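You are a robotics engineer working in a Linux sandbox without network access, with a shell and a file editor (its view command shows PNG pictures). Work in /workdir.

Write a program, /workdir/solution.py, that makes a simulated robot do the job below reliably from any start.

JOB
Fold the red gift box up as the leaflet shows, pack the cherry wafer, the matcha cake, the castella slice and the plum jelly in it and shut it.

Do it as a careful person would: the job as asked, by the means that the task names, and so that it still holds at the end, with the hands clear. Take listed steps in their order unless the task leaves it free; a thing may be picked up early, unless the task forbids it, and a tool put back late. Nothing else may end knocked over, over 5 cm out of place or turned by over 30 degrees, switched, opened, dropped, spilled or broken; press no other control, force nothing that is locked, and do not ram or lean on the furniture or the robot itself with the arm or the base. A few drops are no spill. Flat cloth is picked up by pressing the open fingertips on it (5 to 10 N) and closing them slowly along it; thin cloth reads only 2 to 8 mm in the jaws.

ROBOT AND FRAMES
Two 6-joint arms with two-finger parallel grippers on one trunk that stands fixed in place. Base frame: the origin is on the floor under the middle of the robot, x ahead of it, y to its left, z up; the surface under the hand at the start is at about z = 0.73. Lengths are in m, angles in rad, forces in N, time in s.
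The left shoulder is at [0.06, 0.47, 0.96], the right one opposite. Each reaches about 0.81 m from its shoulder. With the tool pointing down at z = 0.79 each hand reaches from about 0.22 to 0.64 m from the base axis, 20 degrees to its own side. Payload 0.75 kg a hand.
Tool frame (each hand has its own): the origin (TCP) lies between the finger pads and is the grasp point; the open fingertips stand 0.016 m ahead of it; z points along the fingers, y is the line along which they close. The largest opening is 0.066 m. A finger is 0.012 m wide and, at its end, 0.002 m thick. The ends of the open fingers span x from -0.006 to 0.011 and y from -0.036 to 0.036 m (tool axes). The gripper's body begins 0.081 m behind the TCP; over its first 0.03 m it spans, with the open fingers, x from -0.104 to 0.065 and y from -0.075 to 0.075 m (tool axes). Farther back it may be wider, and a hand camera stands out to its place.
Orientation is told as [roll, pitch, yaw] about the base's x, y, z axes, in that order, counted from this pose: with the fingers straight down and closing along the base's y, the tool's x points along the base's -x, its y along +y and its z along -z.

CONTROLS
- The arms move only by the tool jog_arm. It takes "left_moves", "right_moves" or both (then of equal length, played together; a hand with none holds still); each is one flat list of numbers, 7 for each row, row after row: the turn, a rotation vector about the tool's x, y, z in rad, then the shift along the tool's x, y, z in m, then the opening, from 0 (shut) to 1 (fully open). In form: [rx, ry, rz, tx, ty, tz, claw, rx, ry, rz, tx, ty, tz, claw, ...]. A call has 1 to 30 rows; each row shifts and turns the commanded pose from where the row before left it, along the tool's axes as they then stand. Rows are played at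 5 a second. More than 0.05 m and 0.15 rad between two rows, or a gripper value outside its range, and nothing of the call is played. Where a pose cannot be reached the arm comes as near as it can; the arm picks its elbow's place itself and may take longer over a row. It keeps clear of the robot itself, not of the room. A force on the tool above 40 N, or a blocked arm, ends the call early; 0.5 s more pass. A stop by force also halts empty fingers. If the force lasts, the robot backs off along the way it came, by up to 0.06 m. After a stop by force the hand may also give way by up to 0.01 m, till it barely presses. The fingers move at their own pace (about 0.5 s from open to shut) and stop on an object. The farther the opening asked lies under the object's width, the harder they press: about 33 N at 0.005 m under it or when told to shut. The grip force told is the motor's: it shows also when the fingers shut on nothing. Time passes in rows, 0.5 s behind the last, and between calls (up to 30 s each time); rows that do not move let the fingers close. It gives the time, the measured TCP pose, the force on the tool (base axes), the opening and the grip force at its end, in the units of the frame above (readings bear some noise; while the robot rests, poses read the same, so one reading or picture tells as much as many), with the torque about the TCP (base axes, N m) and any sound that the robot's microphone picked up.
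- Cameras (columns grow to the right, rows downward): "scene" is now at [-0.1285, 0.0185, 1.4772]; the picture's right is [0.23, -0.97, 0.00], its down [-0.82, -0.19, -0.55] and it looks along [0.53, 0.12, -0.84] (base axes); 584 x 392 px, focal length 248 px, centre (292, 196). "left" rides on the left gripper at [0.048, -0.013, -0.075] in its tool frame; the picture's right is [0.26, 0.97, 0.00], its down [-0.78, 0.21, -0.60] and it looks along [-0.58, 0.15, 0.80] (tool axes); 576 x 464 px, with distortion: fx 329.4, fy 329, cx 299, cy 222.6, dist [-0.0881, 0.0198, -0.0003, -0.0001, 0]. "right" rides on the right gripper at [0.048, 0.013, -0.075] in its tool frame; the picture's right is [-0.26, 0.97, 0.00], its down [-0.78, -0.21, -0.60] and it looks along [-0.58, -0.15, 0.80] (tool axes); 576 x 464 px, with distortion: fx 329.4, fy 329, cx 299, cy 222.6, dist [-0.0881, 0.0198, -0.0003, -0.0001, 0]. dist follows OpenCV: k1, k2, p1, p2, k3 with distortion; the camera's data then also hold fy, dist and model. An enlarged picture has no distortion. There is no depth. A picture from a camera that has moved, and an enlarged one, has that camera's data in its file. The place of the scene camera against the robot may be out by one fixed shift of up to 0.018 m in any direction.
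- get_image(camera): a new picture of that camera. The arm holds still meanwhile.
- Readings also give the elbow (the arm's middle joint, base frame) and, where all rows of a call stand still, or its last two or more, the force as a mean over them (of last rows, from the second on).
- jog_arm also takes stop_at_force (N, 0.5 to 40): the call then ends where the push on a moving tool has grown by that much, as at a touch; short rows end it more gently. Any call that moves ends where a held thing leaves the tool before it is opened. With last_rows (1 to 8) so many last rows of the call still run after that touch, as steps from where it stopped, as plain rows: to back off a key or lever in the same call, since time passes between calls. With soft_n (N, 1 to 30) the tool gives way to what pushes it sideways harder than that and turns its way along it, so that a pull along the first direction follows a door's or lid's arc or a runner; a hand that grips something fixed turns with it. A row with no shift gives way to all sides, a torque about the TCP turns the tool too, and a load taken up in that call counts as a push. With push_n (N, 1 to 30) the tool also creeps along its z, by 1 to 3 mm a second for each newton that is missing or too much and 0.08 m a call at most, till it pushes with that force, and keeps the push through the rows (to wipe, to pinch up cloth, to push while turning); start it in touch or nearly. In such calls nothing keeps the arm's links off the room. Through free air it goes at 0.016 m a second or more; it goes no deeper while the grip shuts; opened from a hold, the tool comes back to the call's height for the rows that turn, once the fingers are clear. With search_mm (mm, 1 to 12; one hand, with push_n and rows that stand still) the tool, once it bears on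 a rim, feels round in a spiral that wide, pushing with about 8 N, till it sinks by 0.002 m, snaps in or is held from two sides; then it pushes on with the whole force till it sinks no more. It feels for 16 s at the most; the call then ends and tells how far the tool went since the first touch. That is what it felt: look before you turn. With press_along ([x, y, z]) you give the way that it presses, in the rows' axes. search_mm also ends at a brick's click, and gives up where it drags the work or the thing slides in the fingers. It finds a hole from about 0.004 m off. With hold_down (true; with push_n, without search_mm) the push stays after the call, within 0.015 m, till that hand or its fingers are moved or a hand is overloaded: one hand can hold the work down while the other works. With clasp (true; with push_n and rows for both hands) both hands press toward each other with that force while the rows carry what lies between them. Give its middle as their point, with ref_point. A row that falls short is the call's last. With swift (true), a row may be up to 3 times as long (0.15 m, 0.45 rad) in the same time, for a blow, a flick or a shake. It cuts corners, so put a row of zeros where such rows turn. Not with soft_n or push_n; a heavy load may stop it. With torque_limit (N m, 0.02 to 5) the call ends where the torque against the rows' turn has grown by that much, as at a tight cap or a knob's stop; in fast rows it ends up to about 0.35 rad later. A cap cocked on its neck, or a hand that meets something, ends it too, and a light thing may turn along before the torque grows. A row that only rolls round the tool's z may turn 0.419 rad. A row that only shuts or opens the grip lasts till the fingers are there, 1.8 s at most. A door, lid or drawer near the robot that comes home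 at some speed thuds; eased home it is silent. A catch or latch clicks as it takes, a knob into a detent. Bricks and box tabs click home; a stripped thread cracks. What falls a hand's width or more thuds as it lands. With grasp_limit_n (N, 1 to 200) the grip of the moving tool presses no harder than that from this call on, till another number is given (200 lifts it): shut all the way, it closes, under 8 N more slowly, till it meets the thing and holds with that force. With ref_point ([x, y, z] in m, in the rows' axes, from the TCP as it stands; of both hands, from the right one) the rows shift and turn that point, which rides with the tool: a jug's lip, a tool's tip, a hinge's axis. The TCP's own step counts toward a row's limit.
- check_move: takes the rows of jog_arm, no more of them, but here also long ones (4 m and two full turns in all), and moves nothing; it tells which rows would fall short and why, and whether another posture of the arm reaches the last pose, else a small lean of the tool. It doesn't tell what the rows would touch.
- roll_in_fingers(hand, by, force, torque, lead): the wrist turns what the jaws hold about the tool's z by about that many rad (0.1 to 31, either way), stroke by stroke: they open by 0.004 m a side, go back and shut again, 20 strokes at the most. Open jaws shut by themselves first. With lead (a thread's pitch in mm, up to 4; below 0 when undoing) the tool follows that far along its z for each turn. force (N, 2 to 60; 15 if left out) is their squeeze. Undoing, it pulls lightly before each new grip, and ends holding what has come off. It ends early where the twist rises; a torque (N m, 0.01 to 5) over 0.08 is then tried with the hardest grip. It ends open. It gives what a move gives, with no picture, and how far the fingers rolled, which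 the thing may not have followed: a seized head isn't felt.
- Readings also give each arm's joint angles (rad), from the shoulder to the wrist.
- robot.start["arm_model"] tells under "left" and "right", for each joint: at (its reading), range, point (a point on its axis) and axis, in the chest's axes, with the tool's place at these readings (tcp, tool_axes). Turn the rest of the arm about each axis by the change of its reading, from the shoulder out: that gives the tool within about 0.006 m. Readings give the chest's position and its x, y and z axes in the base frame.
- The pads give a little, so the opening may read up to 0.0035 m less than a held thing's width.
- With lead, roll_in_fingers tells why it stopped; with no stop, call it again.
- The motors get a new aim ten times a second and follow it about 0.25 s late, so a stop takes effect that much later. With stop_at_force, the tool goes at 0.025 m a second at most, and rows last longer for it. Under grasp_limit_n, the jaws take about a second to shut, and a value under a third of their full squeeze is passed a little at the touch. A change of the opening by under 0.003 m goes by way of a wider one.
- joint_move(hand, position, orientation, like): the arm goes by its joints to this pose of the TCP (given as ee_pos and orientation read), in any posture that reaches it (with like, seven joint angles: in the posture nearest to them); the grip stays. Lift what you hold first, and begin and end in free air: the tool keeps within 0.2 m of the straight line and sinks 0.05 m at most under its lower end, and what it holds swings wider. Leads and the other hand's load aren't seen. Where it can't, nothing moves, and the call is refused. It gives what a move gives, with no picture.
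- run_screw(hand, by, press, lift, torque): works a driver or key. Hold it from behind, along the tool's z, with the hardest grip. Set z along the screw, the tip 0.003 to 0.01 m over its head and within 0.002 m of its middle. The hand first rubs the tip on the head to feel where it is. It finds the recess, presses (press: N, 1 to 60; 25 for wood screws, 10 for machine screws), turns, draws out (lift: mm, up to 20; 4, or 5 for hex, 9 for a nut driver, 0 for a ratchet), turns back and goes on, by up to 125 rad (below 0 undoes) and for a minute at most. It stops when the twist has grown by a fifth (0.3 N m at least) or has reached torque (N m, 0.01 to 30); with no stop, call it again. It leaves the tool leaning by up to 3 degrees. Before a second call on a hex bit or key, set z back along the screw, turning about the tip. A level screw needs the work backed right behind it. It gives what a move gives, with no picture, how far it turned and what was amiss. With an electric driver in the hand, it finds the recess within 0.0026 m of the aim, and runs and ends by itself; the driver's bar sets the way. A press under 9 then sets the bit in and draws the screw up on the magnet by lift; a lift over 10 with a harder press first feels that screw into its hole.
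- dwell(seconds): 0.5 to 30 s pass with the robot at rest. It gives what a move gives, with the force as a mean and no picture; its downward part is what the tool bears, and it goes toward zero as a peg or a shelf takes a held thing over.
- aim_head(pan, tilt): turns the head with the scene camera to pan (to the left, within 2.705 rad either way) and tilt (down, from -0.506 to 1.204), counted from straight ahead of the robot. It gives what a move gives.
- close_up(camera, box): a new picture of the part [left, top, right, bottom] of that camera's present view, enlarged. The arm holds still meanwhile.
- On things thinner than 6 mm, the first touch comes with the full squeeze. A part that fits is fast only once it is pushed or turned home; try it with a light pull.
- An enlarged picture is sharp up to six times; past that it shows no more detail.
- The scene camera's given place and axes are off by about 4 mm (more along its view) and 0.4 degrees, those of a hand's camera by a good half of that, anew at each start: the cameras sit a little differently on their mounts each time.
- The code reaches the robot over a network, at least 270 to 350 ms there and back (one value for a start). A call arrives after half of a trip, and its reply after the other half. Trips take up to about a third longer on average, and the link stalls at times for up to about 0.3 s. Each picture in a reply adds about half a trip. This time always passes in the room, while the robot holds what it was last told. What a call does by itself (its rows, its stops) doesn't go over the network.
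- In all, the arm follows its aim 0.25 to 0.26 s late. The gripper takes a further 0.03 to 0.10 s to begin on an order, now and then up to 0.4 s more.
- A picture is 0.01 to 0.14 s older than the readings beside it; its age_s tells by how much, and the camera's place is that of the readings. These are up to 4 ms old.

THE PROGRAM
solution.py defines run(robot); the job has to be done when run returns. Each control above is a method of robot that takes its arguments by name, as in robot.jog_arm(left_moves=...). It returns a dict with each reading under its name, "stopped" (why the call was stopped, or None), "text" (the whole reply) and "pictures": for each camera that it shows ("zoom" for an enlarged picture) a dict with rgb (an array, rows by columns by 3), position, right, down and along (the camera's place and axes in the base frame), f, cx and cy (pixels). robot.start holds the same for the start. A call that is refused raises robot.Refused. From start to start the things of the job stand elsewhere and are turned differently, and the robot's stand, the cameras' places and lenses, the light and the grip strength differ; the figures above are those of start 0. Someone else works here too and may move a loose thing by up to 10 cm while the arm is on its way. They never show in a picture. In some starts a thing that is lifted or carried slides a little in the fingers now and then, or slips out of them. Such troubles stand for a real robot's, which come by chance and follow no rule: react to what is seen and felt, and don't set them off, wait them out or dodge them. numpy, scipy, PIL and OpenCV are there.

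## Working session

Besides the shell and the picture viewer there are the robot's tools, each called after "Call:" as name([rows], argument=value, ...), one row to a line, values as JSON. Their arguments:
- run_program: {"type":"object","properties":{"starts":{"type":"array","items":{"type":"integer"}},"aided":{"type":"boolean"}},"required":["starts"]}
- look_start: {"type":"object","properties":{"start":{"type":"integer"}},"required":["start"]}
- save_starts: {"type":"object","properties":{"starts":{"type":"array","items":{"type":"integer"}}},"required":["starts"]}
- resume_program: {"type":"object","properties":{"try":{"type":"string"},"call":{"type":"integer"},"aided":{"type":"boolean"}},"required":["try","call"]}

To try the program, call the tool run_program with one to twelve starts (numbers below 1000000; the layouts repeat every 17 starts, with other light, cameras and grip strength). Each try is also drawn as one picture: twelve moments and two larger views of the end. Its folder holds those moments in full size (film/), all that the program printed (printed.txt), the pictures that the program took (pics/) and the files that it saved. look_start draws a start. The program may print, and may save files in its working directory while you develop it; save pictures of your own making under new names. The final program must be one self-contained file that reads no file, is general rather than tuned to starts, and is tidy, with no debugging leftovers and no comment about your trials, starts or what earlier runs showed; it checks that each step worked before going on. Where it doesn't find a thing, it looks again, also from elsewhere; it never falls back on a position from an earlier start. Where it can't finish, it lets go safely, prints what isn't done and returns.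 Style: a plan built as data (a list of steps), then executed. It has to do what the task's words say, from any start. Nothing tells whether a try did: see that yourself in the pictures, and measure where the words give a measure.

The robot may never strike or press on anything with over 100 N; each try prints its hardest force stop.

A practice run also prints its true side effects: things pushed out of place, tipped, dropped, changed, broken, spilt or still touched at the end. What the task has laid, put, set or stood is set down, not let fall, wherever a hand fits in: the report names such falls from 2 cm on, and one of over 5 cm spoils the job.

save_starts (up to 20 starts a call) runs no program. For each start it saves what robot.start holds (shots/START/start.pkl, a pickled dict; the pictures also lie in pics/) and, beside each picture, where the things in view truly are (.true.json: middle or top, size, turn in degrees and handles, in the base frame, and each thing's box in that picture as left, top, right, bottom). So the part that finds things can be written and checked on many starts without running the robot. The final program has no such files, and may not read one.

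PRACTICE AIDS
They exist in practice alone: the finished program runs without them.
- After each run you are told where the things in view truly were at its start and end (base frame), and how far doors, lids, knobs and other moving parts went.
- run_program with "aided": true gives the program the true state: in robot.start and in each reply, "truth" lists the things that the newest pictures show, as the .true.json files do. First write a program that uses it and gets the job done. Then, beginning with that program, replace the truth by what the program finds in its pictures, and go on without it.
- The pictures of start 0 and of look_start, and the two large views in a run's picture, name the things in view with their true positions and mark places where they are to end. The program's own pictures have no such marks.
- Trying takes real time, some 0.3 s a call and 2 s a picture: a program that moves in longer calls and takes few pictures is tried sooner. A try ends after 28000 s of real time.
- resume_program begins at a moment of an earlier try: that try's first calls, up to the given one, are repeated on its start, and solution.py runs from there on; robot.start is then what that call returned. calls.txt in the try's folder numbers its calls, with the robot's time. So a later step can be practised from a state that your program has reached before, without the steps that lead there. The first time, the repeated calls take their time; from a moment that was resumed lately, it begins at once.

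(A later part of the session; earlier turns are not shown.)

```bash
cd /workdir; cmp solution.py /tmp/sol_092.py && echo same; ls runs | tail -14; ls runs/093_start137 runs/093_start137/pics | head -150; cat dev.py | head -40
```

```text
same
092_start1006
092_start1026
093_start137
093_start138
093_start139
093_start140
093_start141
093_start142
093_start143
093_start144
093_start145
093_start146
093_start147
093_start148
runs/093_start137:
calls.txt
film
film.png
pics
printed.txt
solution.py

runs/093_start137/pics:
000_left.json
000_left.png
000_right.json
000_right.png
000_scene.json
000_scene.png
005_scene.json
005_scene.png
006_zoom.json
006_zoom.png
008_left.json
008_left.png
011_left.json
011_left.png
013_left.json
013_left.png
016_left.json
016_left.png
018_left.json
018_left.png
021_left.json
021_left.png
023_left.json
023_left.png
027_right.json
027_right.png
030_right.json
030_right.png
032_right.json
032_right.png
035_right.json
035_right.png
037_right.json
037_right.png
040_right.json
040_right.png
042_right.json
042_right.png
046_scene.json
046_scene.png
047_zoom.json
047_zoom.png
048_scene.json
048_scene.png
049_zoom.json
049_zoom.png
052_zoom.json
052_zoom.png
065_scene.json
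065_scene.png
066_zoom.json
066_zoom.png
069_zoom.json
069_zoom.png
081_scene.json
081_scene.png
082_zoom.json
082_zoom.png
085_zoom.json
085_zoom.png
100_scene.json
100_scene.png
101_zoom.json
101_zoom.png
103_zoom.json
103_zoom.png
119_scene.json
119_scene.png
120_zoom.json
120_zoom.png
122_zoom.json
122_zoom.png
136_scene.json
136_scene.png
137_zoom.json
137_zoom.png
141_zoom.json
141_zoom.png
162_scene.json
162_scene.png
163_zoom.json
163_zoom.png
165_zoom.json
165_zoom.png
189_scene.json
189_scene.png
190_zoom.json
190_zoom.png
192_zoom.json
192_zoom.png
215_scene.json
215_scene.png
216_zoom.json
216_zoom.png
218_zoom.json
218_zoom.png
224_scene.json
224_scene.png
225_zoom.json
225_zoom.png
227_zoom.json
227_zoom.png
243_scene.json
243_scene.png
244_zoom.json
244_zoom.png
246_zoom.json
246_zoom.png
252_scene.json
252_scene.png
253_zoom.json
253_zoom.png
255_zoom.json
255_zoom.png
269_scene.json
269_scene.png
270_zoom.json
270_zoom.png
272_zoom.json
272_zoom.png
286_scene.json
286_scene.png
287_zoom.json
287_zoom.png
289_zoom.json
289_zoom.png
295_scene.json
295_scene.png
296_zoom.json
296_zoom.png
298_zoom.json
298_zoom.png
312_scene.json
312_scene.png
313_zoom.json
313_zoom.png
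315_zoom.json
315_zoom.png
332_scene.json
332_scene.png
333_zoom.json
import json,numpy as np,cv2
from PIL import Image
def load(path):
    c=json.load(open(path.replace('.png','.json')))
    c={k:(np.array(v) if isinstance(v,list) else v) for k,v in c.items()}
    c['rgb']=np.array(Image.open(path).convert('RGB'))
    return c
def proj(c,X):
    d=np.asarray(X)-c['position']
    z=d@c['along'];x=d@c['right']/z;y=d@c['down']/z
    if 'dist' in c:
        k1,k2,p1,p2,k3=c['dist'];r2=x*x+y*y;s=1+k1*r2+k2*r2*r2+k3*r2**3
        x,y=x*s+2*p1*x*y+p2*(r2+2*x*x),y*s+p1*(r2+2*y*y)+2*p2*x*y
    return np.stack([c['cx']+c['f']*x,c['cy']+c.get('fy',c['f'])*y],-1)
def rect(c,o,yaw,ur,vr,z,s=3):
    v=np.arange(vr[1],vr[0],-1/s)/1000;u=np.arange(ur[1],ur[0],-1/s)/1000
    V,U=np.meshgrid(v,u)
    X=np.stack([o[0]+U*np.cos(yaw)-V*np.sin(yaw),o[1]+U*np.sin(yaw)+V*np.cos(yaw),0*U+z],-1)
    p=(proj(c,X)-0.5).astype(np.float32)
    return cv2.remap(c['rgb'],p[...,0],p[...,1],cv2.INTER_CUBIC)
def sheet(paths,out,cols=3,scale=1.0):
    ims=[Image.open(p).convert('RGB') if isinstance(p,str) else Image.fromarray(p) for p in paths]
    ims=[i.resize((int(i.width*scale),int(i.height*scale)),Image.LANCZOS) for i in ims]
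    w=max(i.width for i in ims);h=max(i.height for i in ims)
    cols=min(cols,len(ims))
    W=Image.new('RGB',(w*cols,h*((len(ims)+cols-1)//cols)))
    for j,i in enumerate(ims): W.paste(i,((j%cols)*w,(j//cols)*h))
    W.save(out)
if __name__=='__main__':
    import sys
    sheet(sys.argv[3:],'/workdir/pics/s.png',int(sys.argv[1]),float(sys.argv[2]))
```

```bash
cd /workdir; L=""; for s in $(seq 137 148); do L="$L $(ls runs/093_start$s/pics/*_zoom.png | sort -V | tail -1)"; done; echo $L; python3 dev.py 4 0.7 $L; cp pics/s.png pics/end093.png; cat runs/093_start139/printed.txt; ls runs/093_start139/pics/*_zoom.png | sort -V | tail -30 | xargs -n1 basename | tr '\n' ' '
```

```text
runs/093_start137/pics/713_zoom.png runs/093_start138/pics/694_zoom.png runs/093_start139/pics/675_zoom.png runs/093_start140/pics/637_zoom.png runs/093_start141/pics/658_zoom.png runs/093_start142/pics/711_zoom.png runs/093_start143/pics/663_zoom.png runs/093_start144/pics/733_zoom.png runs/093_start145/pics/635_zoom.png runs/093_start146/pics/663_zoom.png runs/093_start147/pics/680_zoom.png runs/093_start148/pics/672_zoom.png
Could not yet loosen the near side: the pictures don't show it done.
The box is folded, packed and shut.
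541_zoom.png 557_zoom.png 558_zoom.png 560_zoom.png 561_zoom.png 562_zoom.png 564_zoom.png 580_zoom.png 581_zoom.png 583_zoom.png 585_zoom.png 601_zoom.png 602_zoom.png 603_zoom.png 604_zoom.png 605_zoom.png 606_zoom.png 608_zoom.png 610_zoom.png 612_zoom.png 614_zoom.png 621_zoom.png 623_zoom.png 638_zoom.png 640_zoom.png 642_zoom.png 644_zoom.png 651_zoom.png 653_zoom.png 675_zoom.png 
```

View /workdir/pics/end093.png

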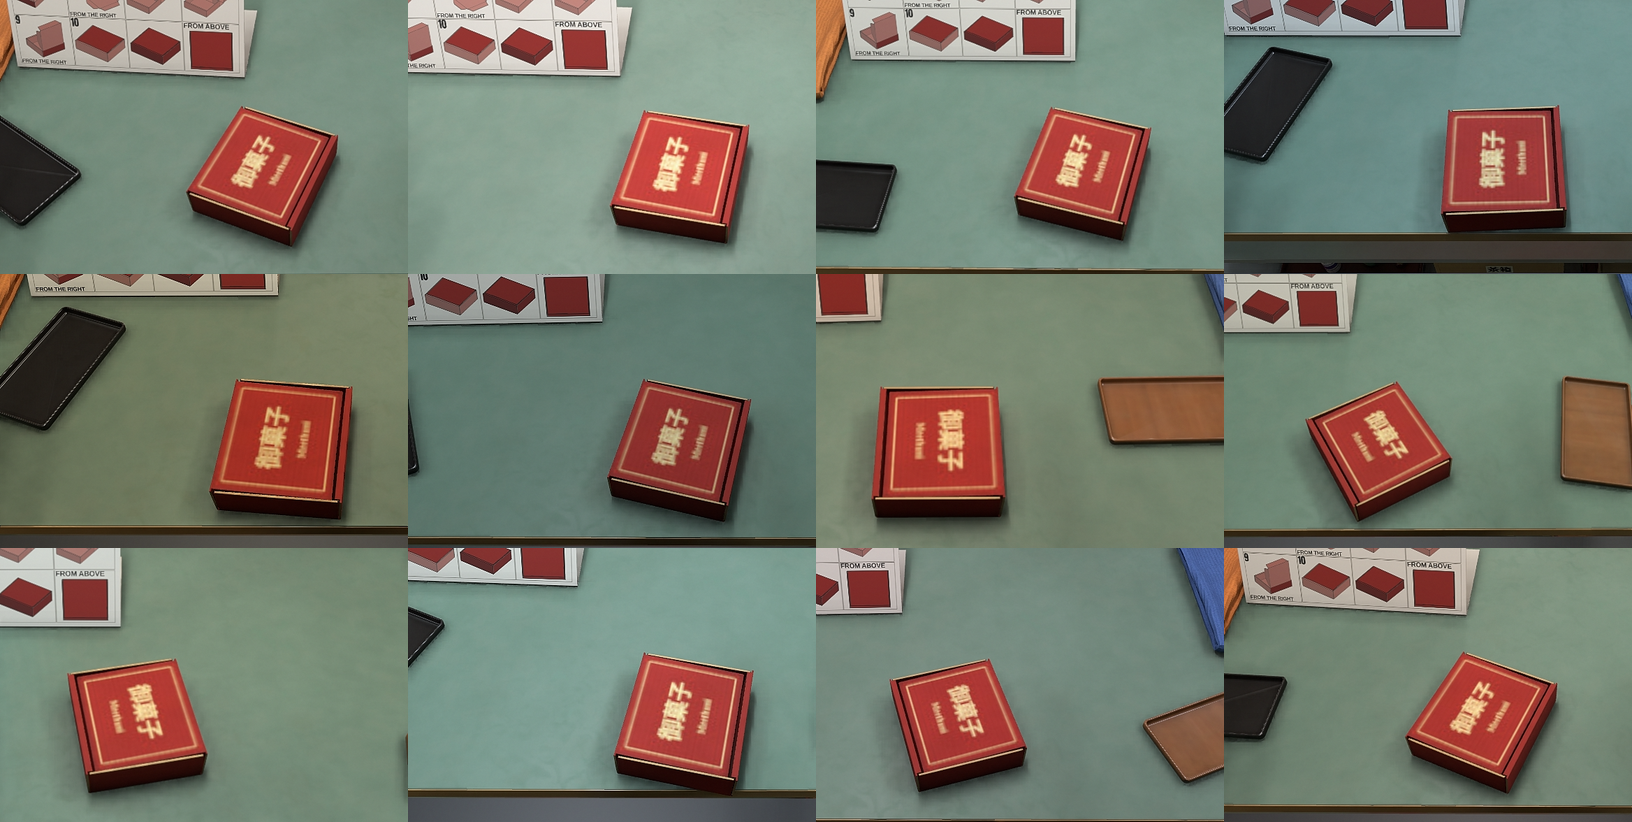

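```bash
cd /workdir; L=""; for s in $(seq 137 148); do L="$L $(ls runs/093_start$s/pics/*_zoom.png | sort -V | tail -11 | head -1)"; done; echo $L; python3 dev.py 4 0.7 $L; cp pics/s.png pics/pack093.png
```

```text
runs/093_start137/pics/651_zoom.png runs/093_start138/pics/631_zoom.png runs/093_start139/pics/612_zoom.png runs/093_start140/pics/574_zoom.png runs/093_start141/pics/595_zoom.png runs/093_start142/pics/648_zoom.png runs/093_start143/pics/595_zoom.png runs/093_start144/pics/645_zoom.png runs/093_start145/pics/572_zoom.png runs/093_start146/pics/596_zoom.png runs/093_start147/pics/617_zoom.png runs/093_start148/pics/610_zoom.png
```

View /workdir/pics/pack093.png

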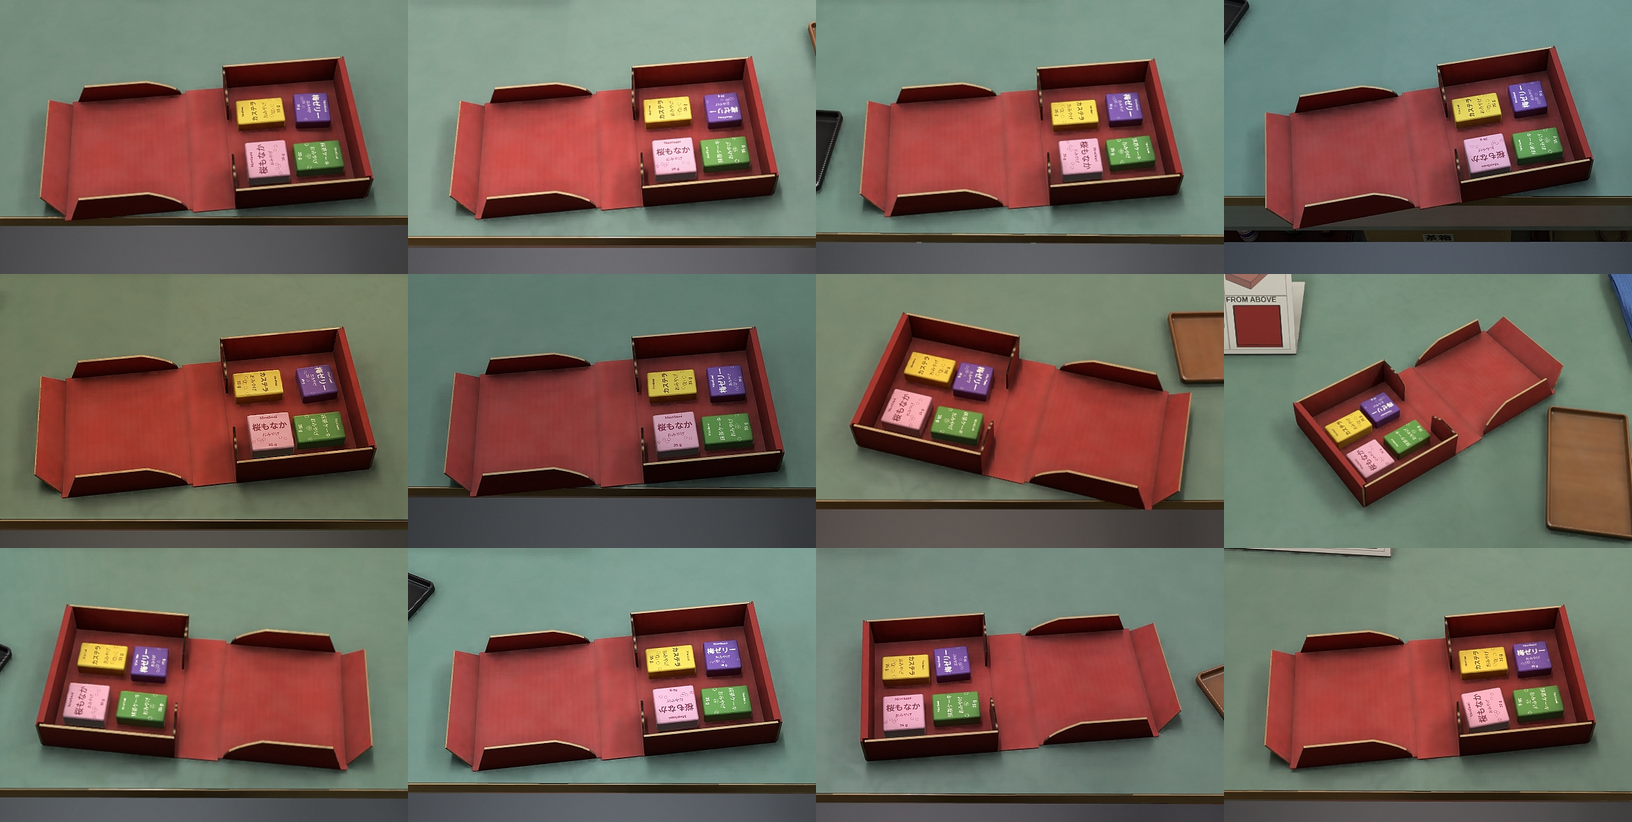

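Call:
run_program(starts=[149,150,151,152,153])

```text
start 149: the program ran to its end; ended at 1660 s after 679 calls; force stops 0; side effects: none; picture: runs/094_start149/film.png
truly, at the start (base frame, m): red gift box middle [0.396, 0.076, 0.731], turned 147.0 degrees; cherry wafer middle [0.387, 0.398, 0.743], turned -44.0 degrees; red gift box inside top [0.395, 0.074, 0.733], turned 147.0 degrees; matcha cake middle [0.35, -0.353, 0.743], turned -117.0 degrees; castella slice middle [0.46, 0.467, 0.743], turned -49.0 degrees; plum jelly middle [0.442, -0.392, 0.743], turned -108.0 degrees; red gift box left lid wing middle [0.37, -0.157, 0.731], turned to 0.0 degrees (shut 90.0, open 0.0); red gift box left back ear middle [0.435, -0.076, 0.731], turned to 0.0 degrees (shut 90.0, open 0.0); red gift box lid middle [0.283, -0.097, 0.731], turned to -0.0 degrees (shut 90.0, open 0.0); red gift box back wall middle [0.338, -0.013, 0.731], turned to -0.0 degrees (shut 90.0, open 0.0); red gift box left side middle [0.493, 0.012, 0.731], turned to -0.0 degrees (shut 90.0, open 0.0); red gift box lid flap middle [0.23, -0.177, 0.731], turned to 0.0 degrees (shut 90.0, open 0.0); red gift box right lid wing middle [0.193, -0.042, 0.731], turned to 0.0 degrees (shut 90.0, open 0.0); red gift box right front ear middle [0.359, 0.229, 0.731], turned to -0.0 degrees (shut 90.0, open 0.0); red gift box right back ear middle [0.242, 0.051, 0.731], turned to 0.0 degrees (shut 90.0, open 0.0); red gift box right side middle [0.3, 0.139, 0.731], turned to 0.0 degrees (shut 90.0, open 0.0)
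truly, at the end (base frame, m): red gift box middle [0.432, 0.009, 0.731], turned -160.0 degrees; cherry wafer middle [0.386, 0.028, 0.742], turned -68.0 degrees; red gift box inside top [0.433, 0.007, 0.733], turned -160.0 degrees; matcha cake middle [0.408, -0.034, 0.742], turned -164.0 degrees; castella slice middle [0.455, 0.05, 0.742], turned 21.0 degrees; plum jelly middle [0.477, -0.008, 0.742], turned -72.0 degrees; brown sweets tray middle [0.396, -0.373, 0.737], turned -113.0 degrees; black sweets tray middle [0.424, 0.433, 0.737], turned -47.0 degrees; red gift box wall top middle [0.406, 0.083, 0.779], turned to 94.2 degrees (shut 90.0, open 0.0); red gift box front wall middle [0.405, 0.086, 0.756], turned to 89.4 degrees (shut 90.0, open 0.0); red gift box inner wall middle [0.407, 0.079, 0.755], turned to 85.0 degrees (shut 90.0, open 0.0); red gift box lid flap middle [0.409, 0.075, 0.753], turned to 84.7 degrees (shut 90.0, open 0.0); folded orange t-shirt middle [0.47, -0.461, 0.559], turned -89.0 degrees; red gift box back wall middle [0.46, -0.069, 0.756], turned to 87.5 degrees (shut 90.0, open 0.0)
truly, parts that move: red gift box left lid wing turns from 90 (shut) to 0 (open) degrees: 0 at the start, 0 to 160.5 on the way, 95.3 at the end; red gift box left back ear turns from 90 (shut) to 0 (open) degrees: 0 at the start, -70.5 to 157.5 on the way, 89.5 at the end; red gift box lid turns from 90 (shut) to 0 (open) degrees: -0 at the start, -1.8 to 94.9 on the way, 94.9 at the end; red gift box back wall turns from 90 (shut) to 0 (open) degrees: -0 at the start, -5 to 90.7 on the way, 87.5 at the end; red gift box left side turns from 90 (shut) to 0 (open) degrees: -0 at the start, -0 to 158.4 on the way, 91.4 at the end; red gift box lid flap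 turns from 90 (shut) to 0 (open) degrees: 0 at the start, 0 to 106.4 on the way, 84.7 at the end; red gift box right lid wing turns from 90 (shut) to 0 (open) degrees: 0 at the start, 0 to 164.8 on the way, 95.5 at the end; red gift box right front ear turns from 90 (shut) to 0 (open) degrees: -0 at the start, -57.6 to 145.8 on the way, 89.6 at the end
Could not yet loosen the near side: the pictures don't show it done.
Could not yet stand the far side up: the left hand did not get under the far side.
The box is folded, packed and shut.

start 150: the program ran to its end; ended at 1573 s after 633 calls; force stops 0; side effects: none; picture: runs/094_start150/film.png
truly, at the start (base frame, m): red gift box middle [0.451, 0.02, 0.731], turned -15.0 degrees; cherry wafer middle [0.365, 0.398, 0.743], turned -49.0 degrees; red gift box inside top [0.452, 0.021, 0.733], turned -15.0 degrees; matcha cake middle [0.386, -0.332, 0.743], turned -157.0 degrees; castella slice middle [0.444, 0.459, 0.743], turned -54.0 degrees; plum jelly middle [0.431, -0.421, 0.743], turned -148.0 degrees; red gift box left front ear middle [0.312, -0.055, 0.731], turned to -0.0 degrees (shut 90.0, open 0.0); red gift box wall top middle [0.417, -0.109, 0.731], turned to -0.0 degrees (shut 90.0, open 0.0); red gift box inner wall middle [0.41, -0.135, 0.731], turned to 0.0 degrees (shut 90.0, open 0.0); red gift box front wall middle [0.424, -0.083, 0.731], turned to -0.0 degrees (shut 90.0, open 0.0); red gift box left back ear middle [0.367, 0.151, 0.731], turned to 0.0 degrees (shut 90.0, open 0.0); red gift box left side middle [0.34, 0.049, 0.731], turned to 0.0 degrees (shut 90.0, open 0.0); red gift box left lid wing middle [0.403, 0.249, 0.731], turned to 0.0 degrees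 (shut 90.0, open 0.0); red gift box back wall middle [0.478, 0.122, 0.731], turned to -0.0 degrees (shut 90.0, open 0.0); red gift box right front ear middle [0.535, -0.114, 0.731], turned to -0.0 degrees (shut 90.0, open 0.0); red gift box lid middle [0.504, 0.219, 0.731], turned to 0.0 degrees (shut 90.0, open 0.0)
truly, at the end (base frame, m): red gift box middle [0.423, 0.008, 0.731], turned -21.0 degrees; cherry wafer middle [0.4, 0.053, 0.742], turned -18.0 degrees; matcha cake middle [0.379, -0.007, 0.742], turned 159.0 degrees; castella slice middle [0.467, 0.027, 0.742], turned -22.0 degrees; black sweets tray middle [0.403, 0.43, 0.737], turned -54.0 degrees; brown sweets tray middle [0.409, -0.376, 0.737], turned -153.0 degrees; red gift box wall top middle [0.395, -0.065, 0.779], turned to 94.2 degrees (shut 90.0, open 0.0); red gift box front wall middle [0.393, -0.068, 0.756], turned to 89.4 degrees (shut 90.0, open 0.0); red gift box back wall middle [0.452, 0.086, 0.756], turned to 87.5 degrees (shut 90.0, open 0.0); red gift box inner wall middle [0.396, -0.061, 0.755], turned to 85.0 degrees (shut 90.0, open 0.0); red gift box lid flap middle [0.398, -0.057, 0.753], turned to 84.7 degrees (shut 90.0, open 0.0); red gift box left lid wing middle [0.345, 0.043, 0.758], turned to 96.5 degrees (shut 90.0, open 0.0); red gift box left side middle [0.337, 0.041, 0.756], turned to 89.7 degrees (shut 90.0, open 0.0)
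truly, parts that move: red gift box left front ear turns from 90 (shut) to 0 (open) degrees: -0 at the start, -56.1 to 144.5 on the way, 89.6 at the end; red gift box wall top turns from 90 (shut) to 0 (open) degrees: -0 at the start, -0.3 to 98 on the way, 94.2 at the end; red gift box inner wall turns from 90 (shut) to 0 (open) degrees: 0 at the start, 0 to 105.8 on the way, 85 at the end; red gift box front wall turns from 90 (shut) to 0 (open) degrees: -0 at the start, -1.3 to 90.5 on the way, 89.4 at the end; red gift box left back ear turns from 90 (shut) to 0 (open) degrees: 0 at the start, -56.1 to 157.7 on the way, 89.4 at the end; red gift box left side turns from 90 (shut) to 0 (open) degrees: 0 at the start, -0.2 to 153.9 on the way, 89.7 at the end; red gift box left lid wing turns from 90 (shut) to 0 (open) degrees: 0 at the start, 0 to 164.7 on the way, 96.5 at the end; red gift box back wall turns from 90 (shut) to 0 (open) degrees: -0 at the start, -9 to 90.7 on the way, 87.5 at the end
Could not yet loosen the near side: the pictures don't show it done.
The box is folded, packed and shut.

start 151: the program ran to its end; ended at 1612 s after 658 calls; force stops 0; side effects: none; picture: runs/094_start151/film.png
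truly, at the start (base frame, m): red gift box middle [0.447, -0.081, 0.731], turned -2.0 degrees; cherry wafer middle [0.467, 0.34, 0.743], turned -72.0 degrees; red gift box inside top [0.447, -0.08, 0.733], turned -2.0 degrees; matcha cake middle [0.51, -0.421, 0.743], turned -89.0 degrees; castella slice middle [0.563, 0.366, 0.743], turned -77.0 degrees; plum jelly middle [0.61, -0.411, 0.743], turned -80.0 degrees; red gift box left front ear middle [0.328, -0.185, 0.731], turned to -0.0 degrees (shut 90.0, open 0.0); red gift box front wall middle [0.444, -0.187, 0.731], turned to -0.0 degrees (shut 90.0, open 0.0); red gift box wall top middle [0.443, -0.214, 0.731], turned to -0.0 degrees (shut 90.0, open 0.0); red gift box inner wall middle [0.442, -0.241, 0.731], turned to 0.0 degrees (shut 90.0, open 0.0); red gift box left lid wing middle [0.348, 0.131, 0.731], turned to 0.0 degrees (shut 90.0, open 0.0); red gift box left side middle [0.331, -0.078, 0.731], turned to 0.0 degrees (shut 90.0, open 0.0); red gift box left back ear middle [0.335, 0.027, 0.731], turned to 0.0 degrees (shut 90.0, open 0.0); red gift box lid middle [0.453, 0.125, 0.731], turned to 0.0 degrees (shut 90.0, open 0.0); red gift box right front ear middle [0.559, -0.192, 0.731], turned to -0.0 degrees (shut 90.0, open 0.0); red gift box lid flap middle [0.456, 0.221, 0.731], turned to 0.0 degrees (shut 90.0, open 0.0)
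truly, at the end (base frame, m): red gift box middle [0.344, -0.026, 0.731], turned -1.0 degrees; cherry wafer middle [0.311, 0.008, 0.742], turned -92.0 degrees; red gift box inside top [0.344, -0.025, 0.733], turned -1.0 degrees; matcha cake middle [0.309, -0.053, 0.742], turned 178.0 degrees; castella slice middle [0.378, 0.014, 0.742], turned 179.0 degrees; plum jelly middle [0.375, -0.058, 0.742], turned -92.0 degrees; black sweets tray middle [0.515, 0.353, 0.737], turned -75.0 degrees; brown sweets tray middle [0.56, -0.416, 0.737], turned -85.0 degrees; red gift box wall top middle [0.343, -0.105, 0.779], turned to 92.5 degrees (shut 90.0, open 0.0); red gift box front wall middle [0.342, -0.108, 0.756], turned to 89.4 degrees (shut 90.0, open 0.0); red gift box inner wall middle [0.343, -0.101, 0.756], turned to 86.7 degrees (shut 90.0, open 0.0); red gift box lid flap middle [0.343, -0.096, 0.753], turned to 84.8 degrees (shut 90.0, open 0.0); red gift box right front ear middle [0.405, -0.106, 0.756], turned to 89.6 degrees (shut 90.0, open 0.0); red gift box back wall middle [0.345, 0.056, 0.756], turned to 87.6 degrees (shut 90.0, open 0.0); red gift box right back ear middle [0.41, 0.051, 0.756], turned to 89.4 degrees (shut 90.0, open 0.0)
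truly, parts that move: red gift box left front ear turns from 90 (shut) to 0 (open) degrees: -0 at the start, -60.5 to 146 on the way, 89.6 at the end; red gift box front wall turns from 90 (shut) to 0 (open) degrees: -0 at the start, -0.3 to 90.6 on the way, 89.4 at the end; red gift box wall top turns from 90 (shut) to 0 (open) degrees: -0 at the start, -0.4 to 98.2 on the way, 92.5 at the end; red gift box inner wall turns from 90 (shut) to 0 (open) degrees: 0 at the start, 0 to 104.2 on the way, 86.7 at the end; red gift box left lid wing turns from 90 (shut) to 0 (open) degrees: 0 at the start, 0 to 165.4 on the way, 93.5 at the end; red gift box left side turns from 90 (shut) to 0 (open) degrees: 0 at the start, -0.2 to 155.2 on the way, 89.7 at the end; red gift box left back ear turns from 90 (shut) to 0 (open) degrees: 0 at the start, -60.4 to 158.2 on the way, 89.9 at the end; red gift box lid turns from 90 (shut) to 0 (open) degrees: 0 at the start, -2 to 94.9 on the way, 94.9 at the end
Could not yet loosen the near side: the pictures don't show it done.
The box is folded, packed and shut.

start 152: the program ran to its end; ended at 1587 s after 643 calls; force stops 0; side effects: none; picture: runs/094_start152/film.png
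truly, at the start (base frame, m): red gift box middle [0.454, -0.033, 0.731], turned -2.0 degrees; cherry wafer middle [0.415, 0.379, 0.743], turned 87.0 degrees; red gift box inside top [0.454, -0.031, 0.733], turned -2.0 degrees; matcha cake middle [0.459, -0.363, 0.743], turned -79.0 degrees; castella slice middle [0.315, 0.39, 0.743], turned 82.0 degrees; plum jelly middle [0.555, -0.337, 0.743], turned -70.0 degrees; red gift box left front ear middle [0.336, -0.137, 0.731], turned to -0.0 degrees (shut 90.0, open 0.0); red gift box inner wall middle [0.45, -0.193, 0.731], turned to 0.0 degrees (shut 90.0, open 0.0); red gift box wall top middle [0.45, -0.166, 0.731], turned to -0.0 degrees (shut 90.0, open 0.0); red gift box front wall middle [0.451, -0.139, 0.731], turned to -0.0 degrees (shut 90.0, open 0.0); red gift box left side middle [0.339, -0.029, 0.731], turned to 0.0 degrees (shut 90.0, open 0.0); brown sweets tray middle [0.507, -0.35, 0.737], turned -75.0 degrees; red gift box right front ear middle [0.567, -0.144, 0.731], turned to -0.0 degrees (shut 90.0, open 0.0); red gift box left lid wing middle [0.355, 0.18, 0.731], turned to 0.0 degrees (shut 90.0, open 0.0); red gift box left back ear middle [0.342, 0.076, 0.731], turned to 0.0 degrees (shut 90.0, open 0.0); red gift box right side middle [0.57, -0.036, 0.731], turned to 0.0 degrees (shut 90.0, open 0.0)
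truly, at the end (base frame, m): red gift box middle [0.396, -0.016, 0.731], turned -16.0 degrees; cherry wafer middle [0.373, 0.03, 0.742], turned 73.0 degrees; matcha cake middle [0.353, -0.036, 0.742], turned 164.0 degrees; castella slice middle [0.443, 0.009, 0.742], turned 163.0 degrees; black sweets tray middle [0.365, 0.385, 0.737], turned 84.0 degrees; brown sweets tray middle [0.507, -0.35, 0.737], turned -75.0 degrees; red gift box wall top middle [0.374, -0.092, 0.779], turned to 93.5 degrees (shut 90.0, open 0.0); red gift box front wall middle [0.373, -0.095, 0.756], turned to 89.4 degrees (shut 90.0, open 0.0); red gift box inner wall middle [0.375, -0.088, 0.755], turned to 85.6 degrees (shut 90.0, open 0.0); red gift box lid flap middle [0.376, -0.084, 0.753], turned to 84.7 degrees (shut 90.0, open 0.0); red gift box back wall middle [0.42, 0.063, 0.756], turned to 87.5 degrees (shut 90.0, open 0.0)
truly, parts that move: red gift box left front ear turns from 90 (shut) to 0 (open) degrees: -0 at the start, -57 to 145.7 on the way, 89.6 at the end; red gift box inner wall turns from 90 (shut) to 0 (open) degrees: 0 at the start, 0 to 102.2 on the way, 85.6 at the end; red gift box wall top turns from 90 (shut) to 0 (open) degrees: -0 at the start, -0.3 to 98.1 on the way, 93.5 at the end; red gift box front wall turns from 90 (shut) to 0 (open) degrees: -0 at the start, -1.8 to 90.6 on the way, 89.4 at the end; red gift box left side turns from 90 (shut) to 0 (open) degrees: 0 at the start, -0.2 to 154.2 on the way, 89.7 at the end; red gift box right front ear turns from 90 (shut) to 0 (open) degrees: -0 at the start, -66.3 to 146.6 on the way, 89.6 at the end; red gift box left lid wing turns from 90 (shut) to 0 (open) degrees: 0 at the start, 0 to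 165.2 on the way, 95.7 at the end; red gift box left back ear turns from 90 (shut) to 0 (open) degrees: 0 at the start, -56.9 to 158.6 on the way, 89.4 at the end
Could not yet loosen the near side: the pictures don't show it done.
The box is folded, packed and shut.

start 153: the program ran to its end; ended at 1595 s after 640 calls; force stops 0; side effects: none; picture: runs/094_start153/film.png
truly, at the start (base frame, m): red gift box middle [0.409, -0.128, 0.731], turned 7.0 degrees; cherry wafer middle [0.332, 0.405, 0.743], turned -75.0 degrees; red gift box inside top [0.409, -0.127, 0.733], turned 7.0 degrees; matcha cake middle [0.465, -0.408, 0.743], turned 78.0 degrees; castella slice middle [0.43, 0.426, 0.743], turned -80.0 degrees; plum jelly middle [0.366, -0.395, 0.743], turned 87.0 degrees; red gift box front wall middle [0.421, -0.233, 0.731], turned to -0.0 degrees (shut 90.0, open 0.0); red gift box left side middle [0.294, -0.142, 0.731], turned to 0.0 degrees (shut 90.0, open 0.0); red gift box left front ear middle [0.306, -0.248, 0.731], turned to -0.0 degrees (shut 90.0, open 0.0); red gift box wall top middle [0.424, -0.261, 0.731], turned to -0.0 degrees (shut 90.0, open 0.0); red gift box inner wall middle [0.427, -0.287, 0.731], turned to -0.0 degrees (shut 90.0, open 0.0); red gift box lid flap middle [0.374, 0.172, 0.731], turned to 0.0 degrees (shut 90.0, open 0.0); red gift box back wall middle [0.397, -0.023, 0.731], turned to -0.0 degrees (shut 90.0, open 0.0); red gift box lid middle [0.385, 0.077, 0.731], turned to 0.0 degrees (shut 90.0, open 0.0); red gift box left lid wing middle [0.28, 0.068, 0.731], turned to 0.0 degrees (shut 90.0, open 0.0); red gift box right side middle [0.524, -0.115, 0.731], turned to 0.0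 degrees (shut 90.0, open 0.0)
truly, at the end (base frame, m): red gift box middle [0.434, -0.008, 0.731], turned -12.0 degrees; cherry wafer middle [0.408, 0.031, 0.742], turned -12.0 degrees; matcha cake middle [0.394, -0.03, 0.742], turned -12.0 degrees; castella slice middle [0.476, 0.017, 0.742], turned -12.0 degrees; black sweets tray middle [0.381, 0.415, 0.737], turned -78.0 degrees; brown sweets tray middle [0.415, -0.401, 0.737], turned 82.0 degrees; red gift box wall top middle [0.419, -0.085, 0.779], turned to 94.3 degrees (shut 90.0, open 0.0); red gift box front wall middle [0.418, -0.089, 0.756], turned to 89.4 degrees (shut 90.0, open 0.0); red gift box inner wall middle [0.419, -0.082, 0.755], turned to 84.8 degrees (shut 90.0, open 0.0); red gift box lid flap middle [0.42, -0.077, 0.753], turned to 84.7 degrees (shut 90.0, open 0.0); red gift box back wall middle [0.451, 0.073, 0.756], turned to 87.6 degrees (shut 90.0, open 0.0)
truly, parts that move: red gift box front wall turns from 90 (shut) to 0 (open) degrees: -0 at the start, -0.9 to 90.5 on the way, 89.4 at the end; red gift box left side turns from 90 (shut) to 0 (open) degrees: 0 at the start, -0.2 to 153.2 on the way, 89.7 at the end; red gift box left front ear turns from 90 (shut) to 0 (open) degrees: -0 at the start, -48 to 146.8 on the way, 89.6 at the end; red gift box wall top turns from 90 (shut) to 0 (open) degrees: -0 at the start, -0.9 to 98.5 on the way, 94.3 at the end; red gift box inner wall turns from 90 (shut) to 0 (open) degrees: -0 at the start, -0 to 101.8 on the way, 84.8 at the end; red gift box lid flap turns from 90 (shut) to 0 (open) degrees: 0 at the start, 0 to 123.1 on the way, 84.7 at the end; red gift box back wall turns from 90 (shut) to 0 (open) degrees: -0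 at the start, -2.1 to 90.7 on the way, 87.6 at the end; red gift box lid turns from 90 (shut) to 0 (open) degrees: 0 at the start, -1.2 to 94.9 on the way, 94.9 at the end
The box is folded, packed and shut.
```

```bash
cd /workdir; L=""; for s in $(seq 149 153); do L="$L $(ls runs/094_start$s/pics/*_zoom.png | sort -V | tail -11 | head -1)"; done; for s in $(seq 149 153); do L="$L $(ls runs/094_start$s/pics/*_zoom.png | sort -V | tail -1)"; done; python3 dev.py 5 0.6 $L; cp pics/s.png pics/chk094.png; cmp solution.py runs/094_start149/solution.py && cmp solution.py runs/093_start137/solution.py && echo same; for d in runs/093_start* runs/094_start*; do echo "== $d"; cat $d/printed.txt; done
```

```text
same
== runs/093_start137
Could not yet loosen the near side: the pictures don't show it done.
Could not yet roll the inner wall over: a move ended early (left hand out of reach, approached as far as the arm can).
Could not yet stand the near wing up: the left hand did not get under the near wing.
The box is folded, packed and shut.
== runs/093_start138
Could not yet loosen the near side: a move ended early (right hand out of reach, approached as far as the arm can).
Could not yet loosen the near side: the pictures don't show it done.
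Could not yet pack the plum jelly: the plum jelly is not where it was.
The box is folded, packed and shut.
== runs/093_start139
Could not yet loosen the near side: the pictures don't show it done.
The box is folded, packed and shut.
== runs/093_start140
Could not yet loosen the near side: the pictures don't show it done.
The box is folded, packed and shut.
== runs/093_start141
Could not yet loosen the near side: the pictures don't show it done.
The box is folded, packed and shut.
== runs/093_start142
Could not yet loosen the near side: the pictures don't show it done.
Could not yet stand the front wall up: the right hand did not get under the front wall.
Could not yet stand the front wall up: the pictures don't show it done.
Could not yet stand the front wall up: the right hand did not get under the front wall.
The box is folded, packed and shut.
== runs/093_start143
Could not yet loosen the near side: the pictures don't show it done.
The box is folded, packed and shut.
== runs/093_start144
Could not yet shut the lid: a move ended early (stopped in row 2 (left hand): the force on the tool passed its limit at 41 N (the readings are from after the stop); the commanded pose is now the measured one).
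The box is folded, packed and shut.
== runs/093_start145
Could not yet loosen the near side: the pictures don't show it done.
The box is folded, packed and shut.
== runs/093_start146
Could not yet loosen the near side: the pictures don't show it done.
The box is folded, packed and shut.
== runs/093_start147
Could not yet loosen the near side: the pictures don't show it done.
The box is folded, packed and shut.
== runs/093_start148
Could not yet loosen the near side: the pictures don't show it done.
The box is folded, packed and shut.
== runs/094_start149
Could not yet loosen the near side: the pictures don't show it done.
Could not yet stand the far side up: the left hand did not get under the far side.
The box is folded, packed and shut.
== runs/094_start150
Could not yet loosen the near side: the pictures don't show it done.
The box is folded, packed and shut.
== runs/094_start151
Could not yet loosen the near side: the pictures don't show it done.
The box is folded, packed and shut.
== runs/094_start152
Could not yet loosen the near side: the pictures don't show it done.
The box is folded, packed and shut.
== runs/094_start153
The box is folded, packed and shut.
```

View /workdir/pics/chk094.png

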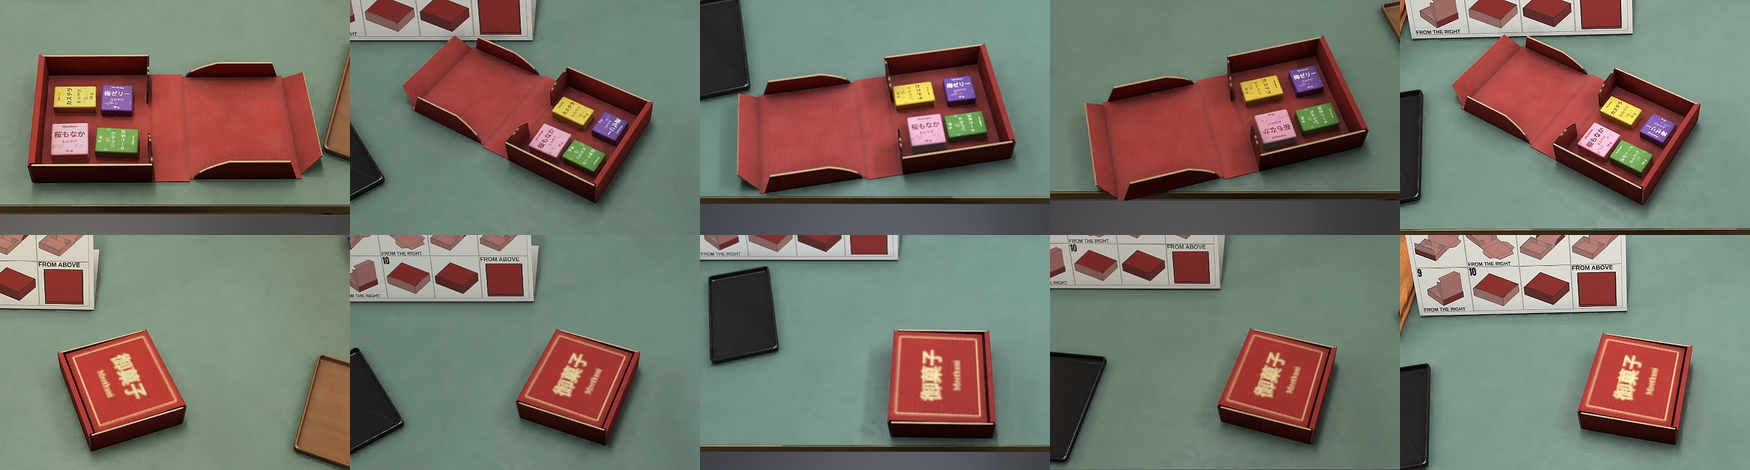

